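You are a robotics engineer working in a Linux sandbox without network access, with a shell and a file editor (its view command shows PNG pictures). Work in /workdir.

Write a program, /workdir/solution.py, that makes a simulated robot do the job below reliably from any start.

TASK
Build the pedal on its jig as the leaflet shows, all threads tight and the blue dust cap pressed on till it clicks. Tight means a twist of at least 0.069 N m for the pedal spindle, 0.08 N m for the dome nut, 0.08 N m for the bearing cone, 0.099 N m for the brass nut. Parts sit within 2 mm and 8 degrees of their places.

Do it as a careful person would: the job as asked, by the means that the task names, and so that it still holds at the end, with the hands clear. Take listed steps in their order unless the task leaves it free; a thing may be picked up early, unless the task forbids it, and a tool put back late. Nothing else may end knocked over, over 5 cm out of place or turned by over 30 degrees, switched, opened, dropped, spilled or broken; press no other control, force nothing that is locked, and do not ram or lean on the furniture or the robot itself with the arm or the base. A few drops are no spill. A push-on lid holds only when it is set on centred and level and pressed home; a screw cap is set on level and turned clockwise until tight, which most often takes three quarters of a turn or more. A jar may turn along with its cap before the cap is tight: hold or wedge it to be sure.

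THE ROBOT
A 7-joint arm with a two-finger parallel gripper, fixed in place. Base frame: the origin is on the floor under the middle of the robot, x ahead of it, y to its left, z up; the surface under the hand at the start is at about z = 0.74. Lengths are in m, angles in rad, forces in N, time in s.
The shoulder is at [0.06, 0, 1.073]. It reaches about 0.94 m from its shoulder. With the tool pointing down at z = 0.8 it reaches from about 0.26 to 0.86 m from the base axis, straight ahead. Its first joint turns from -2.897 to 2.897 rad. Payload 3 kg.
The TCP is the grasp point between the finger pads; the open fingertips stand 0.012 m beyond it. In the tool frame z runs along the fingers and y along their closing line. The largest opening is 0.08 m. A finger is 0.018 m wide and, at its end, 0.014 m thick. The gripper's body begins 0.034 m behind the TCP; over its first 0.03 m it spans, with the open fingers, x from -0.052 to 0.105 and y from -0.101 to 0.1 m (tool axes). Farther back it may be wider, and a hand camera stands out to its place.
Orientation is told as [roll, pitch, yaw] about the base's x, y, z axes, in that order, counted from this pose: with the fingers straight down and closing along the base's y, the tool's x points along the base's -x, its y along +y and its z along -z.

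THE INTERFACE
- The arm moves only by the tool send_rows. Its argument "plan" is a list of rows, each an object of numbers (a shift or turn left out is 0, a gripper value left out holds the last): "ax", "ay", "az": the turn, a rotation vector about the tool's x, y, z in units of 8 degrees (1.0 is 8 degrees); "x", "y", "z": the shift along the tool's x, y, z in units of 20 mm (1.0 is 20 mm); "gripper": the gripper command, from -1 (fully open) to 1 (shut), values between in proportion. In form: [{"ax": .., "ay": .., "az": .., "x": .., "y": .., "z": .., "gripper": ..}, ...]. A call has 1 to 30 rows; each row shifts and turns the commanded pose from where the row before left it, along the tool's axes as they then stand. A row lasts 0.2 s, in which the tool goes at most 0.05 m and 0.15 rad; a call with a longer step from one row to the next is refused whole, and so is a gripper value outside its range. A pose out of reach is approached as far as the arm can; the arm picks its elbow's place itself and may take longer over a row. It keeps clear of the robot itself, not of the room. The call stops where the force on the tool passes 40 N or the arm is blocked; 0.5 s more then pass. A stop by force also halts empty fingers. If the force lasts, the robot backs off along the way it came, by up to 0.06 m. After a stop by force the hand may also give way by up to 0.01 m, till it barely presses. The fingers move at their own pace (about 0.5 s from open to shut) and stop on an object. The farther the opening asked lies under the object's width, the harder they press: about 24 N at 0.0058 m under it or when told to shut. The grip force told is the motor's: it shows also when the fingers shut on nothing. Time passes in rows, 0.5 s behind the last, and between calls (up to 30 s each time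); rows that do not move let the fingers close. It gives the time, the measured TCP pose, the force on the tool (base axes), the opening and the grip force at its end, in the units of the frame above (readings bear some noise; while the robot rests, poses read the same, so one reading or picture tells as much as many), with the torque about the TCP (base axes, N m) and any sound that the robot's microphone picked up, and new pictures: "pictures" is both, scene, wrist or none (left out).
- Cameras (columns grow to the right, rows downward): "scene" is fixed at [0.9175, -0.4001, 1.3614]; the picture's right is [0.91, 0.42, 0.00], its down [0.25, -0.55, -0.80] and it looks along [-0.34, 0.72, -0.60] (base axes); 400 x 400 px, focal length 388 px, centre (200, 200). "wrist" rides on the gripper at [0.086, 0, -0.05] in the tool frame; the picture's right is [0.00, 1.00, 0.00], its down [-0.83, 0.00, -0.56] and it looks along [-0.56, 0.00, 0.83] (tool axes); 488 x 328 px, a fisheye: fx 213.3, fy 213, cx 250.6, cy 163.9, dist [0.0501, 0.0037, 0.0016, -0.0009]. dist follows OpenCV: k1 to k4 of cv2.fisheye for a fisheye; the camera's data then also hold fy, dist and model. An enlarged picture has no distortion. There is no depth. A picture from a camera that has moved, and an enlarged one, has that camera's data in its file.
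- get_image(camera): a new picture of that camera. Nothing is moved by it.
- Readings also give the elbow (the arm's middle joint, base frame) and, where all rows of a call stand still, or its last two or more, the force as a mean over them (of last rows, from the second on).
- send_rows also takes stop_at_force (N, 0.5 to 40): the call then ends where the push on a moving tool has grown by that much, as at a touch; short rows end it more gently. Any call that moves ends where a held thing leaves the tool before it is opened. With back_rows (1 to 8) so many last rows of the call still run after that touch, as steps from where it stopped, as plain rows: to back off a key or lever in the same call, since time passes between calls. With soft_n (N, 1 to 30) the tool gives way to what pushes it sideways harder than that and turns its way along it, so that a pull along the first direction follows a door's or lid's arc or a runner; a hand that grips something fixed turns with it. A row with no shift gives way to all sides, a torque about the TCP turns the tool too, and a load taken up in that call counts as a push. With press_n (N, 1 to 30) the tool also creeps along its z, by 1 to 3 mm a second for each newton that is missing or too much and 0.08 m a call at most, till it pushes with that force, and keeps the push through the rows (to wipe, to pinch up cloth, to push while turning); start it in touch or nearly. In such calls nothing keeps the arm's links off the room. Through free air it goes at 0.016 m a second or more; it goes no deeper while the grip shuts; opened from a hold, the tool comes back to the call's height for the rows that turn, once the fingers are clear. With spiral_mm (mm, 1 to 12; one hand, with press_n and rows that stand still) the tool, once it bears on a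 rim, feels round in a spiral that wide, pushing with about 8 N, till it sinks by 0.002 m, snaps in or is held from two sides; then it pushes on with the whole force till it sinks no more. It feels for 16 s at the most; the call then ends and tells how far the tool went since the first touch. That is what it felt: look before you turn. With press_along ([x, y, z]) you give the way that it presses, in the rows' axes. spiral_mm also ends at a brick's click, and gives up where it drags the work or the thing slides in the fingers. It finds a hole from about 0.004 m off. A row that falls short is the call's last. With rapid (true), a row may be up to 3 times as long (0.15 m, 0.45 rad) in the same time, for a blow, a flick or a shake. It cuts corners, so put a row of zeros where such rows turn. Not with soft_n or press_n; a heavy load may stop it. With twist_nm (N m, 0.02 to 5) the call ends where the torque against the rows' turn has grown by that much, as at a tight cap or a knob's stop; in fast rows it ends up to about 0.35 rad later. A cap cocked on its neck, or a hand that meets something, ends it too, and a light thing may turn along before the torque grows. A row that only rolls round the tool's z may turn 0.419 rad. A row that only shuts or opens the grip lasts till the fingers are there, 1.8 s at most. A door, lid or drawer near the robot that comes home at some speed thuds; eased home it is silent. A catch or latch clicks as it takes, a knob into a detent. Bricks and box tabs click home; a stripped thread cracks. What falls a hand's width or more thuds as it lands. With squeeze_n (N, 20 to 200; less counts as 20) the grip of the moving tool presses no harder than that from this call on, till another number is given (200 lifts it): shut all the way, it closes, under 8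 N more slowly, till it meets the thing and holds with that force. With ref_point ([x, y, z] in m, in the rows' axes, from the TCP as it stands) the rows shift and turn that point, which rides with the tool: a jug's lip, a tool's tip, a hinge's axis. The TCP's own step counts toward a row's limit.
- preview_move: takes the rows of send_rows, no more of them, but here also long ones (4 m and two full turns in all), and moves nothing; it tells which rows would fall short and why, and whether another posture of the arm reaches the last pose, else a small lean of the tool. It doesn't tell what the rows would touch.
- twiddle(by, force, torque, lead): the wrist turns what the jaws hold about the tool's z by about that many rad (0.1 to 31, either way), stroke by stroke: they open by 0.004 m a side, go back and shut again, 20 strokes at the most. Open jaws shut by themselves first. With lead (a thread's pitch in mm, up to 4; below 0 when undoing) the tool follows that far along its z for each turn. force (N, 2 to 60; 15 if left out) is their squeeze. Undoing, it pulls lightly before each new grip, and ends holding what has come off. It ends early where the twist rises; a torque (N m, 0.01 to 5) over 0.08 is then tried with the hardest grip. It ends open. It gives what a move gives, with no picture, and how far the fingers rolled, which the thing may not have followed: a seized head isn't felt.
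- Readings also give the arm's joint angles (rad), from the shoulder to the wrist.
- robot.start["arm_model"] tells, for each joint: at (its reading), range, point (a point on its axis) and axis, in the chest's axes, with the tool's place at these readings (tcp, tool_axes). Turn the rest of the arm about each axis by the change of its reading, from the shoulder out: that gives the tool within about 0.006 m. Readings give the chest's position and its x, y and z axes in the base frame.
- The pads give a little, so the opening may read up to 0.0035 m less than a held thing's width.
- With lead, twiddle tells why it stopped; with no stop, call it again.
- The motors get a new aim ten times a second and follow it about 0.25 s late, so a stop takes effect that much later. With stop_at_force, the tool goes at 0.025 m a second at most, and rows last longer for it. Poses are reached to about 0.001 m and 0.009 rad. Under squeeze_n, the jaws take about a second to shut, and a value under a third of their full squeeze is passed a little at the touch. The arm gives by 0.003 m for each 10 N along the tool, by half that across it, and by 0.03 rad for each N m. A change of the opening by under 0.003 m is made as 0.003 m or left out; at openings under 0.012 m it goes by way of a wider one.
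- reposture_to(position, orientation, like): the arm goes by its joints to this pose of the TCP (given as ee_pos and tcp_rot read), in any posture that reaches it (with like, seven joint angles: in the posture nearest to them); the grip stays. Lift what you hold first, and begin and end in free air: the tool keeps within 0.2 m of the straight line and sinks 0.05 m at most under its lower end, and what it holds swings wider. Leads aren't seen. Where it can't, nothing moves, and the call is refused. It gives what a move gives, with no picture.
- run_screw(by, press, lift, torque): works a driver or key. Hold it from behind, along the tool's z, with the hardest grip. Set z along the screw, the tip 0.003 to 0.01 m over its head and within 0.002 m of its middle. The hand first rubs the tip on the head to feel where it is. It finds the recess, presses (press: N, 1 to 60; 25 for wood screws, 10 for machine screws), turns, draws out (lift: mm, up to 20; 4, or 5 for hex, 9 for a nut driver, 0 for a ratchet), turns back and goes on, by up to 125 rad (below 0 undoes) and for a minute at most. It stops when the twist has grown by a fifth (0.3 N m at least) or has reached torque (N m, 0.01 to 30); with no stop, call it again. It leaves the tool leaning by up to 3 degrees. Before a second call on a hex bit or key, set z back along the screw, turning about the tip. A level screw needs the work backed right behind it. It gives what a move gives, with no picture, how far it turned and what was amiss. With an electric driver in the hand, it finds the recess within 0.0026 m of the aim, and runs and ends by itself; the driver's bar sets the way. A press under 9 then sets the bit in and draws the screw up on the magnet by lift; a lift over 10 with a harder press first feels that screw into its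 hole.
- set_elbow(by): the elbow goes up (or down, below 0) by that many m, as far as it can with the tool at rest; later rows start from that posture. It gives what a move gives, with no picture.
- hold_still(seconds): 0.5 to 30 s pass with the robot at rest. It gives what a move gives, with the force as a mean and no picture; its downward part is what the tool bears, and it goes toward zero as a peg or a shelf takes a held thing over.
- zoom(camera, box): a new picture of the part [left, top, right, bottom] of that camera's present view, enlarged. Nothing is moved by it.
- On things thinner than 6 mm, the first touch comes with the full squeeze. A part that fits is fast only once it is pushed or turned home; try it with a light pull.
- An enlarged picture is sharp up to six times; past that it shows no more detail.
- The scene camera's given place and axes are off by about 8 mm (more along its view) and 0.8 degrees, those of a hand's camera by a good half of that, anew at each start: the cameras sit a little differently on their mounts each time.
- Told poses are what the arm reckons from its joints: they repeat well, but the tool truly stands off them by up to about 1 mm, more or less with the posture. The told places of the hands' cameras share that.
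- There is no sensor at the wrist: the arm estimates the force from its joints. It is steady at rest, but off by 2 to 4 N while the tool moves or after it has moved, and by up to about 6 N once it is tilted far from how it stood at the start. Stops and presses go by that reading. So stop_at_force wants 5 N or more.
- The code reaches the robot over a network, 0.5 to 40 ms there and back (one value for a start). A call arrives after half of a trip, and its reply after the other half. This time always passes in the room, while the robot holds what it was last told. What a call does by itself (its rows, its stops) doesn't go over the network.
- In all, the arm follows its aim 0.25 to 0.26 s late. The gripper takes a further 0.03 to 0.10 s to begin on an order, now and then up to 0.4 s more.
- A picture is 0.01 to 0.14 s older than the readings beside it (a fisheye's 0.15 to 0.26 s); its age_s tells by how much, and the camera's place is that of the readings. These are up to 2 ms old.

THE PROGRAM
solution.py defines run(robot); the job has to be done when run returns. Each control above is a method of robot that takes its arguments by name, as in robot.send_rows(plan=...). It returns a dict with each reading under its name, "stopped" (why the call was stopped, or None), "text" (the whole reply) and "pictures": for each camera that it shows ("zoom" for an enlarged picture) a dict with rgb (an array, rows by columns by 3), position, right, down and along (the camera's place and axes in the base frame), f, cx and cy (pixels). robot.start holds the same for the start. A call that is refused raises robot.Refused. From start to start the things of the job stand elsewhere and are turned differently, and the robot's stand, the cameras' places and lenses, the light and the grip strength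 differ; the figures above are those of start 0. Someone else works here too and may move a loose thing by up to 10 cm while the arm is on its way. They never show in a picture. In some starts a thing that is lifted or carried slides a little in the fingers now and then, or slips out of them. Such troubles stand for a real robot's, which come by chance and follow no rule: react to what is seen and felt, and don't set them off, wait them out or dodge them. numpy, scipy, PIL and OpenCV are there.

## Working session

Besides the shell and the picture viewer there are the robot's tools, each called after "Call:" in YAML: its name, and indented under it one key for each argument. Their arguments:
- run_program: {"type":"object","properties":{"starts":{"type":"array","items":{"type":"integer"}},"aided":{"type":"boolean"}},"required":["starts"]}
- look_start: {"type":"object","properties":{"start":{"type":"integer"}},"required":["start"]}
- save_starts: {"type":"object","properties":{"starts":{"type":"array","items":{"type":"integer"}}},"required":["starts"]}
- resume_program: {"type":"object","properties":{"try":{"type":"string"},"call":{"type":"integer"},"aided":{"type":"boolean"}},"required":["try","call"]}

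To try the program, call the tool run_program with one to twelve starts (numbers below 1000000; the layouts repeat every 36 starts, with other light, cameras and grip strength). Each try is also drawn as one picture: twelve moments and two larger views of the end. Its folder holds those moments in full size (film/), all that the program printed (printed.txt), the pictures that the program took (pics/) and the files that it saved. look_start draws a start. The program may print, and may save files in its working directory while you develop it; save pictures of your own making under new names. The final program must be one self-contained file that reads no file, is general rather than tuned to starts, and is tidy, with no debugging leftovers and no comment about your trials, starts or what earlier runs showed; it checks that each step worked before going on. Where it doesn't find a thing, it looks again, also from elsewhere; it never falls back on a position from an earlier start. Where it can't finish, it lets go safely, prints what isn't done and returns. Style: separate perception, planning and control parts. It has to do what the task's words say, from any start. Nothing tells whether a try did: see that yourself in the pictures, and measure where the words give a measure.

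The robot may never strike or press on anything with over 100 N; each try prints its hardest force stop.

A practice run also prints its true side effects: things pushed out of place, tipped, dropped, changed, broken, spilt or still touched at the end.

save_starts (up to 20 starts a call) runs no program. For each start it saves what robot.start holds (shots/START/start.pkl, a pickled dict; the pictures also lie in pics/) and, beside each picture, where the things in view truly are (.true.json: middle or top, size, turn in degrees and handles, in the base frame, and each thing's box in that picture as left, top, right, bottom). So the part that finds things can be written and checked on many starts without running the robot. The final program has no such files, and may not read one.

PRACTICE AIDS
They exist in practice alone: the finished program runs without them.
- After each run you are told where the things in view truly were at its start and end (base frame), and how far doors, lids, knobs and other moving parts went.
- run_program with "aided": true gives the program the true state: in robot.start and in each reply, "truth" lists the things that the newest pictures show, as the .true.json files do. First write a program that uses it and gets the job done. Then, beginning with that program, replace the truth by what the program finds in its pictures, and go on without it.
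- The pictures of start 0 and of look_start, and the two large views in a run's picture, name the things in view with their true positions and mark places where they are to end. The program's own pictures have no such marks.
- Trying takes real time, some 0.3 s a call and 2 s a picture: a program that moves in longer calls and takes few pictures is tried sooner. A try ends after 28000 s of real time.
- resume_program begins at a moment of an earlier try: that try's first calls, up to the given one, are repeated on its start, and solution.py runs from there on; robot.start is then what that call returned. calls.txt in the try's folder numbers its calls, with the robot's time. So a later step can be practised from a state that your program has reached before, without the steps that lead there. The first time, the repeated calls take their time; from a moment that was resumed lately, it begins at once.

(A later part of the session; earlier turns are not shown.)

```bash
cd /workdir; ls; ls src dev; wc -l src/* dev/*.py
```

```text
__pycache__
dev
m.png
m2.png
pics
runs
shots
solution.py
src
start0
dev:
__pycache__
base.py
cal17.pkl
cal53.pkl
dimfit.py
e1.py
e2.py
e3.py
e4.py
e5.py
e6.py
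e7.py
e8.py
fit1.py
fit2.py
fit3.py
fit4.py
fit5.py
fit6.py
fit7.py
fit8.py
l.sh
lib.py
mk.sh
mont.py
p.py
p_jig.pkl
p_jig2.pkl
t1.py
t2.py
t3.py
t4.py
t5.py
t6.py
t7.py
v17.py
views17.pkl
x.py

src:
00_geometry.py
10_shape.py
12_models.py
30_view.py
32_fit.py
40_kin.py
60_arm.py
   99 src/00_geometry.py
  132 src/10_shape.py
  106 src/12_models.py
  115 src/30_view.py
  188 src/32_fit.py
   97 src/40_kin.py
  111 src/60_arm.py
   63 dev/base.py
   53 dev/dimfit.py
    9 dev/e1.py
    7 dev/e2.py
   24 dev/e3.py
   21 dev/e4.py
   32 dev/e5.py
   26 dev/e6.py
   18 dev/e7.py
   37 dev/e8.py
   18 dev/fit1.py
   38 dev/fit2.py
   19 dev/fit3.py
   27 dev/fit4.py
   50 dev/fit5.py
   30 dev/fit6.py
    9 dev/fit7.py
   17 dev/fit8.py
   15 dev/lib.py
   14 dev/mont.py
   98 dev/p.py
   20 dev/t1.py
   21 dev/t2.py
   34 dev/t3.py
   71 dev/t4.py
   27 dev/t5.py
   17 dev/t6.py
   23 dev/t7.py
   11 dev/v17.py
   15 dev/x.py
 1712 total
```

```bash
cd /workdir; cat src/00_geometry.py src/10_shape.py src/12_models.py
```

```text
"""Builds the block pedal on its jig.

The file has four parts: models (shapes of the parts, the fixtures and the hand), perception
(model-based vision with the wrist camera), planning (kinematics, clearance, grasps) and
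control (motions and the steps of the leaflet).
"""
import itertools
import math

import cv2
import numpy as np
from scipy import ndimage
from scipy.spatial.transform import Rotation

MM = 0.001
DEG = math.pi / 180
X, Y, Z = np.eye(3)


def unit(v):
    v = np.asarray(v, float)
    return v / np.maximum(np.linalg.norm(v, axis=-1, keepdims=True), 1e-12)


def wrap(angle, period=2 * math.pi):
    return (angle + period / 2) % period - period / 2


def rot(vector):
    """Rotation matrix of a rotation vector."""
    return cv2.Rodrigues(np.asarray(vector, float))[0]


def rotvec(matrix):
    return Rotation.from_matrix(matrix).as_rotvec()


def turn_onto(a, b):
    """The shortest rotation that takes direction a to direction b."""
    a, b = unit(a), unit(b)
    axis = np.cross(a, b)
    if np.linalg.norm(axis) < 1e-9:
        axis = np.cross(a, X if abs(a[0]) < 0.9 else Y)
    return rot(unit(axis) * math.atan2(np.linalg.norm(np.cross(a, b)), a @ b))


def heading(v):
    return math.atan2(v[1], v[0])


def along(angle):
    return np.array([math.cos(angle), math.sin(angle), 0.0])


class Pose:
    """A rigid transform; `a @ b` chains two and `a(points)` maps points."""

    def __init__(self, p=(0, 0, 0), R=None):
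        self.p = np.array(p, float)
        self.R = np.eye(3) if R is None else np.array(R, float)

    def __matmul__(self, other):
        return Pose(self.R @ other.p + self.p, self.R @ other.R)

    def __call__(self, points):
        return np.asarray(points) @ self.R.T + self.p

    def inv(self):
        return Pose(-self.R.T @ self.p, self.R.T)

    def shifted(self, by):
        return Pose(self.p + by, self.R)

    def turned(self, vector, about=None):
        """Turned by a rotation vector (outer axes) about a point, by default its origin."""
        about = self.p if about is None else about
        R = rot(vector)
        return Pose(about + R @ (self.p - about), R @ self.R)

    def toward(self, other, share):
        return Pose(self.p + share * (other.p - self.p), self.R @ rot(share * rotvec(self.R.T @ other.R)))

    def gap(self, other):
        """Distance and angle to another pose."""
        return np.linalg.norm(self.p - other.p), np.linalg.norm(rotvec(self.R.T @ other.R))

    @property
    def yaw(self):
        return heading(self.R[:, 0])

    @property
    def tilt(self):
        return math.acos(np.clip(self.R[2, 2], -1, 1))


def upright(p, yaw=0.0):
    return Pose(p, rot(yaw * Z))


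# ----------------------------------------------------------------------------------------------
# Models
# ----------------------------------------------------------------------------------------------

class Shape:
    """A solid made of convex pieces, with the edges that a camera can see on it.

    It is built in millimetres and kept in metres.
    """

    SIDES = 12

    def __init__(self, spacing=1.5):
        self.spacing = spacing
        self.pieces = []    # corner points and bounding planes of each convex piece
        self.edges = []     # point and tangent of each sample on a sharp edge
        self.limbs = []     # centre, radius, slope of each sample on a round surface's outline

    def _count(self, length):
        return max(1, int(length / self.spacing + 0.63))

    def line(self, a, b):
        a, b = np.array(a, float), np.array(b, float)
        n = self._count(np.linalg.norm(b - a))
        self.edges += [(*(a + (b - a) * (i + 0.5) / n), *unit(b - a)) for i in range(n)]
        return self

    def outline(self, polygon, z):
        for a, b in zip(polygon, [*polygon[1:], polygon[0]]):
            self.line((*a, z), (*b, z))
        return self

    def circle(self, r, z, at=(0, 0), span=(0, 360)):
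        n = max(8, self._count(r * (span[1] - span[0]) * DEG))
        for t in (span[0] + (span[1] - span[0]) * (np.arange(n) + 0.5) / n) * DEG:
            c, s = math.cos(t), math.sin(t)
            self.edges.append((at[0] + r * c, at[1] + r * s, z, -s, c, 0))
        return self

    def solid(self, lower, z0, upper, z1):
        """A convex piece between two anticlockwise polygons."""
        a = np.array([(*q, z0) for q in lower], float)
        b = np.array([(*q, z1) for q in upper], float)
        normals = unit(np.cross(np.roll(a, -1, 0) - a + np.roll(b, -1, 0) - b, b - a))
        planes = [(*n, n @ q) for n, q in zip(normals, a)] + [(0, 0, -1, -z0), (0, 0, 1, z1)]
        self.pieces.append((np.vstack([a, b]), np.array(planes)))
        return self

    def prism(self, polygon, z0, z1, lower=True, upper=True, sides=True):
        self.solid(polygon, z0, polygon, z1)
        for wanted, z in ((lower, z0), (upper, z1)):
            if wanted:
                self.outline(polygon, z)
        if sides:
            for q in polygon:
                self.line((*q, z0), (*q, z1))
        return self

    def lathe(self, profile, at=(0, 0), rims=None):
        """A round solid from (radius, height) pairs; `rims` lists those that show as edges."""
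        for (r0, z0), (r1, z1) in zip(profile, profile[1:]):
            if z1 > z0:
                self.solid(ngon(self.SIDES, r0, at), z0, ngon(self.SIDES, r1, at), z1)
                n = self._count(z1 - z0)
                self.limbs += [(*at, z0 + t * (z1 - z0), r0 + t * (r1 - r0), (r1 - r0) / (z1 - z0))
                               for t in (np.arange(n) + 0.5) / n]
        for i in range(len(profile)) if rims is None else rims:
            self.circle(*profile[i], at)
        return self

    def done(self):
        self.edges = np.array(self.edges, float).reshape(-1, 6) * [MM, MM, MM, 1, 1, 1]
        self.limbs = np.array(self.limbs, float).reshape(-1, 5) * [MM, MM, MM, MM, 1]
        self.corners = [corners * MM for corners, _ in self.pieces]
        most = max(len(planes) for _, planes in self.pieces)
        self.planes = np.array([np.resize(planes, (most, 4)) for _, planes in self.pieces]) * [1, 1, 1, MM]
        self.hull = np.vstack(self.corners)
        self.centre = (self.hull.min(0) + self.hull.max(0)) / 2
        self.radius = np.linalg.norm(self.hull - self.centre, axis=1).max()
        return self

    def contour(self, eye):
        """Points and tangents of all edges and outlines, for an eye in the shape's frame."""
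        points, tangents = [self.edges[:, :3]], [self.edges[:, 3:]]
        centre, r, slope = self.limbs[:, :3], self.limbs[:, 3], self.limbs[:, 4]
        to_eye = eye - centre
        cosine = (r + slope * to_eye[:, 2]) / np.maximum(np.hypot(to_eye[:, 0], to_eye[:, 1]), 1e-9)
        ok = np.abs(cosine) < 0.97
        for side in (1, -1):
            t = np.arctan2(to_eye[ok, 1], to_eye[ok, 0]) + side * np.arccos(cosine[ok])
            out = np.stack([np.cos(t), np.sin(t), 0 * t], 1)
            points.append(centre[ok] + r[ok, None] * out)
            tangents.append(unit(slope[ok, None] * out + Z))
        return np.vstack(points), np.vstack(tangents)

    def hides(self, points, eye, grow=-0.06 * MM):
        """Which of the points (shape's frame) the solid hides from the eye."""
        normals, offsets = self.planes[..., :3].reshape(-1, 3), self.planes[..., 3].ravel() + grow
        start = (points @ normals.T - offsets).reshape(len(points), *self.planes.shape[:2])
        end = (normals @ eye - offsets).reshape(self.planes.shape[:2])
        with np.errstate(divide='ignore', invalid='ignore'):
            t = start / (start - end)
        enters = np.where(start > 0, np.where(end > 0, np.inf, t), 0).max(2)
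        leaves = np.where((start <= 0) & (end > 0), t, 1).min(2)
        return (enters < leaves).any(1)

    def distance(self, points):
        """A lower bound of each point's distance to the solid; below 0 inside it."""
        heights = points @ self.planes[..., :3].reshape(-1, 3).T - self.planes[..., 3].ravel()
        return heights.reshape(len(points), *self.planes.shape[:2]).max(2).min(1)


def ngon(n, r, at=(0, 0), start=0.0):
    angles = start * DEG + 2 * math.pi * np.arange(n) / n
    return [(at[0] + r * math.cos(t), at[1] + r * math.sin(t)) for t in angles]


def hexagon(flats, at=(0, 0), start=30.0):
    return ngon(6, flats / math.sqrt(3), at, start)


def rect(x0, x1, y0, y1, cut=0.0):
    if not cut:
        return [(x0, y0), (x1, y0), (x1, y1), (x0, y1)]
    return [(x0, y0 + cut), (x0 + cut, y0), (x1 - cut, y0), (x1, y0 + cut),
            (x1, y1 - cut), (x1 - cut, y1), (x0 + cut, y1), (x0, y1 - cut)]


def box(w, d, at=(0, 0), cut=0.0):
    return rect(at[0] - w / 2, at[0] + w / 2, at[1] - d / 2, at[1] + d / 2, cut)


def plate_into(shape, z0, z1):
    """The outline that both end plates share."""
    half, side, cut, bulge = 48, 14.1, 4, 17
    shape.solid(box(96, 28.2, cut=cut), z0, box(96, 28.2, cut=cut), z1)
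    shape.solid(ngon(12, bulge), z0, ngon(12, bulge), z1)
    meet, angle = math.sqrt(bulge ** 2 - side ** 2), math.asin(side / bulge) / DEG
    for z, k in itertools.product((z0, z1), (1, -1)):
        path = [(meet, -side), (half - cut, -side), (half, cut - side), (half, side - cut),
                (half - cut, side), (meet, side)]
        for a, b in zip(path, path[1:]):
            shape.line((k * a[0], a[1], z), (k * b[0], b[1], z))
        shape.circle(bulge, z, span=(k * angle, k * (180 - angle))[::k])
    return shape


def ring_shape(outer, inner, z0, z1, spacing=1.0):
    return Shape(spacing).lathe([(outer, z0), (outer, z1)]).circle(inner, z0).circle(inner, z1)


def rod_plate_shape():
    shape = plate_into(Shape(), 4.5, 7).circle(5.8, 7).lathe([(13.4, 0), (13.4, 4.5)], rims=[0]).circle(12, 0)
    for x in (-30, 30):
        shape.prism(box(5.8, 5.8, (x, 0)), 7, 75.5, lower=False)
        shape.lathe([(2.95, 75.5), (2.95, 84.8), (2, 85.8)], (x, 0), rims=[2])
    return shape.done()


def cup_plate_shape():
    shape = plate_into(Shape(), 0, 2.5).lathe([(13.4, 2.5), (13.4, 5.8)], rims=[1]).circle(12.05, 5.8)
    for z in (0, 2.5):
        shape.circle(3.4, z, (-30, 0)).circle(3.4, z, (30, 0))
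    return shape.circle(5.3, 0).done()


def block_shape():
    """The origin lies in the square hole, the slot is on the +x side and open at the top."""
    half = [(-11, -10.5), (-9.5, -12), (16.2, -12), (17.7, -10.5)]
    slot = [(17.7, -6), (15.7, -6), (15.7, -8.4), (11, -8.4)]
    mirrored = [(x, -y) for x, y in (half + slot)[::-1]]
    shape = Shape().prism(half + mirrored[4:], 0, 69.8, upper=False, sides=False)
    shape.outline(half + slot + mirrored, 69.8).outline(box(6.8, 6.8), 0).outline(box(6.8, 6.8), 69.8)
    for x, y in rect(-10.3, 17, -11.8, 11.8):
        shape.line((x, y, 0), (x, y, 69.8))
    for y in (-6, 6):
        shape.line((17.7, y, 11.2), (17.7, y, 69.8))
    return shape.line((17.7, -6, 11.2), (17.7, 6, 11.2)).done()


def jig_shape():
    shape = Shape(2.0).solid(box(112, 74), 0, box(112, 74), 12)
    shape.lathe([(16, 12), (16, 32.3), (16, 46.3)], rims=[1, 2])
    for x, y in itertools.product((-48.8, 48.8), (-28.9, 28.9)):
        shape.prism(hexagon(10.3, (x, y)), 12, 14.4, lower=False, sides=False)
    for y in (-17.1, 17.1):
        shape.lathe([(2.45, 12), (2.45, 69.5), (0.8, 71.5)], (36, y), rims=[])
    return shape.done()


def finger_shape(side):
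    """One finger in the tool's frame, with the jaws shut."""
    def across(x, near, far):
        return rect(-x, x, *sorted((side * near, side * far)))

    shape = Shape(0.7).solid(across(8.5, 0, 14.3), -5.5, across(8.4, 0, 14.3), 9.5)
    shape.solid(across(8.4, 0, 14.3), 9.5, across(6, 0, 13.5), 12)
    shape.solid(across(9.5, 13, 25), -22, across(8.8, 8, 15), -5.5)
    shape.solid(across(10.5, 9, 26), -36, across(9.5, 13, 25), -22)
    for a, b in (((8.45, 9.37, -4.5), (8.45, 9.37, 8)), ((-8.25, 1, -5.5), (-8.25, 7, -5.5)),
                 ((7.4, 1, 10.85), (7.4, 11, 10.85)), ((8.45, 14.3, -4.5), (8.45, 14.3, 8)),
                 ((7, 8, -5.5), (-8, 8, -5.5))):
        shape.line(np.multiply(a, (1, side, 1)), np.multiply(b, (1, side, 1)))
    shape.halo = 0.5 * MM
    return shape.done()


def palm_shape():
    shape = Shape().solid(box(56, 202), -100, box(50, 202), -34)
    shape.halo = 0.0
    return shape.done()


SHAPES = {
    'spindle': Shape().lathe([(7, 0), (7, 12), (7.5, 12), (7.5, 19.7), (12.9, 19.7), (12.9, 21.2), (9.9, 21.2),
                              (9.9, 25.4), (8.9, 26.4), (6, 26.4), (6, 29.8), (5.4, 30.6), (5.4, 105.1),
                              (3.85, 106.7), (3.85, 127.3), (3.05, 128.9)], rims=[4, 5, 7, 8, 12, 15]).done(),
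    'seal': ring_shape(14.1, 10.1, 0, 4.5).done(),
    'cage': ring_shape(10.75, 6.2, 1.25, 2.75).solid(ngon(12, 9), 0, ngon(12, 9), 4).done(),
    'rod plate': rod_plate_shape(),
    'barrel': ring_shape(8.5, 6.2, 0, 70, 1.5).done(),
    'block': block_shape(),
    'reflector': Shape().prism(box(3.7, 15.7), 0, 58).done(),
    'cup plate': cup_plate_shape(),
    'dome nut': Shape(0.7).prism(hexagon(11), 0, 8.1).circle(3.05, 0).lathe(
        [(5.3, 8.1), (4.7, 10.5), (3.6, 12.3)], rims=[2]).done(),
    'cone': Shape(1.0).lathe([(7, 0), (9.75, 2), (9.75, 4.5)]).prism(hexagon(15), 4.5, 12)
                      .circle(4.1, 12).circle(4.1, 0).done(),
    'washer': ring_shape(9, 4.7, 0, 2).done(),
    'brass nut': Shape(1.0).prism(hexagon(13), 0, 7).circle(4.1, 7).circle(4.1, 0).done(),
    'cap': Shape().lathe([(15.5, 0), (15.5, 24.1), (12, 28.1)]).circle(13.4, 0).done(),
}
JIG = jig_shape()
FINGERS = {side: finger_shape(side) for side in (1, -1)}
PALM = palm_shape()
CAMERA_MOUNT = Pose(np.array([87.55, 0.61, -51.0]) * MM, rot([-0.46816, -0.46731, 1.51953]))
```

```bash
cd /workdir; cat src/30_view.py src/32_fit.py
```

```text
# ----------------------------------------------------------------------------------------------
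# Perception
# ----------------------------------------------------------------------------------------------

class View:
    """A picture with its camera. Pixel (0, 0) is the top left corner of the first pixel."""

    def __init__(self, picture, correction=None, hand=()):
        self.rgb = np.ascontiguousarray(picture['rgb'])
        self.size = np.array(self.rgb.shape[1::-1])
        axes = np.array([picture['right'], picture['down'], picture['along']], float).T
        self.told = Pose(picture['position'], Rotation.from_matrix(axes).as_matrix())
        self.pose = self.told if correction is None else self.told @ correction
        self.f = np.array([picture['f'], picture.get('fy', picture['f'])], float)
        self.c = np.array([picture['cx'], picture['cy']], float)
        self.dist = np.array(picture['dist'], float) if picture.get('model') == 'fisheye' else None
        self.hand = hand    # the hand's shapes and their poses in the camera's frame
        self._tone = None

    def _bent(self, angle):
        return angle * (1 + sum(k * angle ** (2 * i + 2) for i, k in enumerate(self.dist)))

    def project(self, points, pose=None):
        pose = pose or self.pose
        q = (points - pose.p) @ pose.R
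        if self.dist is None:
            return q[..., :2] / np.maximum(q[..., 2:], 1e-4) * self.f + self.c
        r = np.maximum(np.linalg.norm(q[..., :2], axis=-1, keepdims=True), 1e-9)
        return q[..., :2] / r * self._bent(np.arctan2(r, q[..., 2:])) * self.f + self.c

    def rays(self, pixels):
        q = (np.asarray(pixels, float) - self.c) / self.f
        r = np.maximum(np.linalg.norm(q, axis=-1, keepdims=True), 1e-9)
        angles = np.linspace(0, 1.5, 300)
        angle = np.arctan(r) if self.dist is None else np.interp(r, self._bent(angles), angles)
        return np.concatenate([q / r * np.sin(angle), np.cos(angle)], -1) @ self.pose.R.T

    def on_level(self, pixels, z):
        rays = self.rays(pixels)
        return self.pose.p + rays * (z - self.pose.p[2]) / np.minimum(rays[..., 2:], -1e-3)

    def inside(self, pixels, margin=2):
        return ((pixels > margin) & (pixels < self.size - margin)).all(-1)

    def scale(self, point):
        """Pixels per metre at a point."""
        return self.f[0] / np.linalg.norm(point - self.pose.p)

    @property
    def tone(self):
        """Brightness and two colour differences on a logarithmic scale."""
        if self._tone is None:
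            log = np.log(cv2.GaussianBlur(self.rgb.astype(np.float32), (0, 0), 0.7) + 14)
            r, g, b = log[..., 0], log[..., 1], log[..., 2]
            self._tone = np.dstack([(r + g + b) / 3, r - b, 1.2 * (g - (r + b) / 2)])
        return self._tone

    def hidden(self, points, others=()):
        """Which of the points the hand or the other (shape, pose) pairs hide."""
        hidden = np.zeros(len(points), bool)
        for shape, pose in [(s, self.pose @ p) for s, p in self.hand] + list(others):
            back = pose.inv()
            local, eye = back(points), back(self.pose.p)
            rays = unit(local - eye)
            to_centre = shape.centre - eye
            near = ~hidden & (to_centre @ to_centre - (rays @ to_centre) ** 2 < (shape.radius + MM) ** 2)
            if near.any():
                hidden[near] = shape.hides(local[near], eye, getattr(shape, 'halo', -0.06 * MM))
        return hidden


def sample(image, pixels):
    pixels = (pixels - 0.5).astype(np.float32)
    return cv2.remap(image, pixels[..., 0], pixels[..., 1], cv2.INTER_LINEAR, borderMode=cv2.BORDER_REPLICATE)


def visible_contour(view, shape, pose, others=(), most=500):
    """Points and tangents (shape's frame) of the shape's edges that show in the view."""
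    eye = pose.inv()(view.pose.p)
    points, tangents = shape.contour(eye)
    keep = np.flatnonzero(view.inside(view.project(pose(points))))
    keep = keep[::1 + len(keep) // (2 * most)]
    keep = keep[~shape.hides(points[keep], eye)]
    keep = keep[~view.hidden(pose(points[keep]), others)]
    return points[keep], tangents[keep]


def image_normals(view, points, tangents):
    pixels = view.project(points)
    run = unit(view.project(points + 1e-4 * tangents) - pixels)
    return pixels, np.stack([-run[:, 1], run[:, 0]], 1)


def find_edges(view, pixels, normals, reach):
    """Offset along each normal to the best edge within `reach` pixels, and that edge's strength."""
    step = max(0.5, reach / 14)
    offsets = np.arange(-round(reach / step) - 3, round(reach / step) + 4) * step
    lines = pixels[:, None] + offsets[None, :, None] * normals[:, None]
    run = np.stack([normals[:, 1], -normals[:, 0]], 1)[:, None]
    profile = sum(sample(view.tone, lines + k * run) for k in (-1.5, 0, 1.5)) / 3
    k = 2 if step < 0.8 else 1
    slope = np.linalg.norm(profile[:, 2 * k:] - profile[:, :-2 * k], axis=2)
    offsets = offsets[k:-k]
    mid, left, right = slope[:, 1:-1], slope[:, :-2], slope[:, 2:]
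    merit = (mid >= left) * (mid > right) * np.sqrt(mid) * np.exp(-0.7 * (offsets[1:-1] / reach) ** 2)
    best = (np.arange(len(pixels)), merit.argmax(1))
    curve = np.minimum(left[best] - 2 * mid[best] + right[best], -1e-6)
    fine = np.clip(0.5 * (left[best] - right[best]) / curve, -0.5, 0.5)
    return offsets[1:-1][best[1]] + fine * step, mid[best] * (merit[best] > 0)


def edge_weight(strength):
    return np.clip((strength - 0.025) / 0.1, 0, 1)


def robust(residuals, reach):
    return 1 / (1 + (residuals / (0.35 * reach)) ** 2) ** 2


def measure_edges(view, shape, pose, reach, others=(), raw=False):
    """Compares the shape's edges with the picture's.

    Gives for each edge point its place, the direction in which a shift would show, how far
    along that the picture's edge lies (metres) and how much that edge can be trusted.
    """
    if raw:
        points, tangents = shape.edges[:, :3], shape.edges[:, 3:]
        keep = view.inside(view.project(pose(points)))
        points, tangents = points[keep], tangents[keep]
    else:
        points, tangents = visible_contour(view, shape, pose, others)
    if len(points) < 4:
        return None
    points = pose(points)
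    pixels, normals = image_normals(view, points, tangents @ pose.R.T)
    gradient = np.stack([((view.project(points + 1e-5 * e) - pixels) * normals).sum(1) for e in (X, Y, Z)], 1)
    scale = np.linalg.norm(gradient, axis=1) / 1e-5
    offset, strength = find_edges(view, pixels, normals, max(1.5, reach * np.median(scale)))
    return points, unit(gradient), offset / scale, edge_weight(strength), 1 / np.median(scale)


def fit_pose(shape, pose, views, spread, others=(), reaches=(3, 2, 1.3, 0.8, 0.5, 0.35), prior=None,
             axes=None, pivot=None, slack=0.15 * MM):
    """Moves a pose until the shape's edges lie on those of the pictures.

    `spread` holds the prior's deviations (three in mm, three in degrees) along `axes`, and
    `pivot` is the point of the shape that they refer to. Each view may be off by `slack`.
    """
    prior = prior or pose
    axes = np.eye(3) if axes is None else axes
    pivot = shape.centre if pivot is None else pivot
    frame = np.kron(np.eye(2), axes)
    stiffness = frame @ np.diag(1 / (np.array(spread) * np.repeat([MM, DEG], 3)) ** 2) @ frame.T
    for reach in np.array(reaches) * MM:
        centre = pose(pivot)
        found = [m for m in (measure_edges(view, shape, pose, reach, others) for view in views) if m]
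        drift = np.r_[centre - prior(pivot), rotvec(pose.R @ prior.R.T)]
        jacobians = [np.hstack([m[1], np.cross(m[0] - centre, m[1])]) for m in found]
        step, shifts = np.zeros(6), np.zeros((len(found), 3))
        for rounds in range(6):
            H, g, blocks = stiffness.copy(), -stiffness @ drift, []
            for (_, _, offset, trust, pixel), J, shift in zip(found, jacobians, shifts):
                width = max(reach, 1.5 * pixel) * (2 if rounds == 0 else 1)
                noise = max(0.5 * pixel, 0.06 * MM, 0.12 * reach)
                w = trust * robust(offset - J @ step - J[:, :3] @ shift, width) * min(1, 60 / len(J)) / noise ** 2
                Hv, gv = J.T @ (J * w[:, None]), J.T @ (w * offset)
                inverse = np.linalg.inv(Hv[:3, :3] + np.eye(3) / slack ** 2)
                H += Hv - Hv[:, :3] @ inverse @ Hv[:3]
                g += gv - Hv[:, :3] @ inverse @ gv[:3]
                blocks.append((inverse, Hv, gv))
            step = np.linalg.solve(H, g)
            shifts = np.array([inverse @ (gv[:3] - Hv[:3] @ step) for inverse, Hv, gv in blocks]).reshape(-1, 3)
        pose = pose.turned(step[3:], centre).shifted(step[:3])
    return pose


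def edge_support(shape, pose, views, others=()):
    """The share of the shape's visible edges that the pictures confirm, and how many were tried."""
    good = total = 0
    for view in views:
        found = measure_edges(view, shape, pose, 0.8 * MM, others)
        if found:
            _, _, offset, trust, pixel = found
            good += (np.minimum(1, 2.5 * trust) * np.exp(-0.5 * (offset / max(0.3 * MM, 0.7 * pixel)) ** 2)).sum()
            total += len(offset)
    return good / max(total, 1), total


class Calibration:
    """How the wrist camera truly sits on the hand, and the offsets of the joints' readings."""

    PRIOR = np.r_[[4 * MM] * 3, [0.6 * DEG] * 3, [0.001] * 5]

    def __init__(self, kinematics):
        self.kinematics = kinematics
        self.values = np.zeros(11)

    @property
    def camera(self):
        return Pose(self.values[:3], rot(self.values[3:6]))

    def arm(self, joints):
        """The transform from the told frame to the true one in this posture."""
        points, axes = self.kinematics.axes(joints)
        turns = axes[1:6] * self.values[6:, None]
        return Pose(np.cross(points[1:6], turns).sum(0), rot(turns.sum(0)))

    def apply(self, view):
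        view.pose = self.arm(view.joints) @ view.told @ self.camera
        back = (CAMERA_MOUNT @ self.camera).inv()
        view.tool = view.pose @ back
        view.hand = [(PALM, back)] + [(FINGERS[s], back @ Pose(s * view.opening / 2 * Y)) for s in FINGERS]

    def solve(self, jig, jig_views, finger_views, reaches):
        """Fits the calibration and the jig's pose to views of the jig and of the fingers."""
        for reach in np.array(reaches) * MM:
            rows = []
            for view in jig_views + finger_views:
                self.apply(view)
                of_jig = any(view is v for v in jig_views)
                targets = [(JIG, jig)] if of_jig else [(s, view.pose @ p) for s, p in view.hand[1:]]
                for shape, pose in targets:
                    found = measure_edges(view, shape, pose, reach, raw=not of_jig)
                    if found:
                        rows.append(self._rows(view, found, jig if of_jig else None, reach))
            stiffness = np.diag(1 / np.r_[self.PRIOR, [20 * MM] * 3, 0.1] ** 2)
            step, shifts = np.zeros(15), np.zeros((len(rows), 3))
            for rounds in range(6):
                H, g, blocks = stiffness.copy(), -stiffness @ np.r_[self.values, np.zeros(4)], []
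                for (J, S, offset, weight, slack), shift in zip(rows, shifts):
                    w = weight * robust(offset - J @ step - S @ shift, reach * (2 if rounds == 0 else 1))
                    cross = S.T @ (J * w[:, None])
                    inverse = np.linalg.inv(S.T @ (S * w[:, None]) + np.eye(3) / slack ** 2)
                    own = S.T @ (w * offset)
                    H += J.T @ (J * w[:, None]) - cross.T @ inverse @ cross
                    g += J.T @ (w * offset) - cross.T @ inverse @ own
                    blocks.append((inverse, cross, own))
                step = np.linalg.solve(H, g)
                shifts = np.array([inverse @ (own - cross @ step) for inverse, cross, own in blocks])
            self.values += step[:11]
            jig = jig.turned(step[14] * Z).shifted(step[11:14])
        for view in jig_views + finger_views:
            self.apply(view)
        return jig

    def _rows(self, view, found, jig, reach):
        points, ways, offset, trust, pixel = found
        J = np.zeros((len(points), 15))
        J[:, :3] = -ways @ view.pose.R
        J[:, 3:6] = -np.cross(points - view.pose.p, ways) @ view.pose.R
        if jig is not None:
            for k, (point, axis) in enumerate(list(zip(*self.kinematics.axes(view.joints)))[1:6]):
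                J[:, 6 + k] = -np.cross(points - point, ways) @ axis
            J[:, 11:14] = ways
            J[:, 14] = np.cross(points - jig.p, ways)[:, 2]
        weight = trust * min(1, 60 / len(points)) / max(0.5 * pixel, 0.06 * MM, 0.12 * reach) ** 2
        return J, ways, offset, weight, (0.05 if jig is None else 0.15) * MM


class Eye:
    """Takes calibrated pictures."""

    def __init__(self, robot, arm):
        self.robot, self.arm = robot, arm
        self.calibration = arm.calibration
        picture = (robot.start.get('pictures') or {}).get('wrist')
        self.lens = View(picture or robot.get_image(camera='wrist')['pictures']['wrist'])

    def _wrap(self, picture):
        view = View(picture)
        view.joints, view.opening = self.arm.joints, self.arm.opening
        self.calibration.apply(view)
        return view

    def camera_at(self, tool):
        return tool @ CAMERA_MOUNT @ self.calibration.camera

    def wide(self):
        self.arm.settle()
        return self._wrap(self.robot.get_image(camera='wrist')['pictures']['wrist'])

    def window(self, points, tool):
        """The square of the wide picture that holds the points, or None if they lie outside it."""
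        pixels = self.lens.project(np.atleast_2d(points), self.camera_at(tool))
        low, high = np.maximum(pixels.min(0), 0), np.minimum(pixels.max(0), self.lens.size)
        if (high < low).any():
            return None
        half = np.clip((high - low).max() / 2, 28, 125)
        centre = np.clip((low + high) / 2, half, self.lens.size - half)
        return [float(x) for x in (*(centre - half), *(centre + half))]

    def close(self, points, margin=6 * MM):
        """An enlarged picture of the points and their surroundings, or None if they are out of view."""
        self.arm.settle()
        around = margin * np.vstack([np.eye(3), -np.eye(3)])
        window = self.window((np.atleast_2d(points)[:, None] + around).reshape(-1, 3), self.arm.pose)
        if window is None:
            return None
        view = self._wrap(self.robot.zoom(camera='wrist', box=window)['pictures']['zoom'])
        self.arm.sighted(view.tool)
        return view
```

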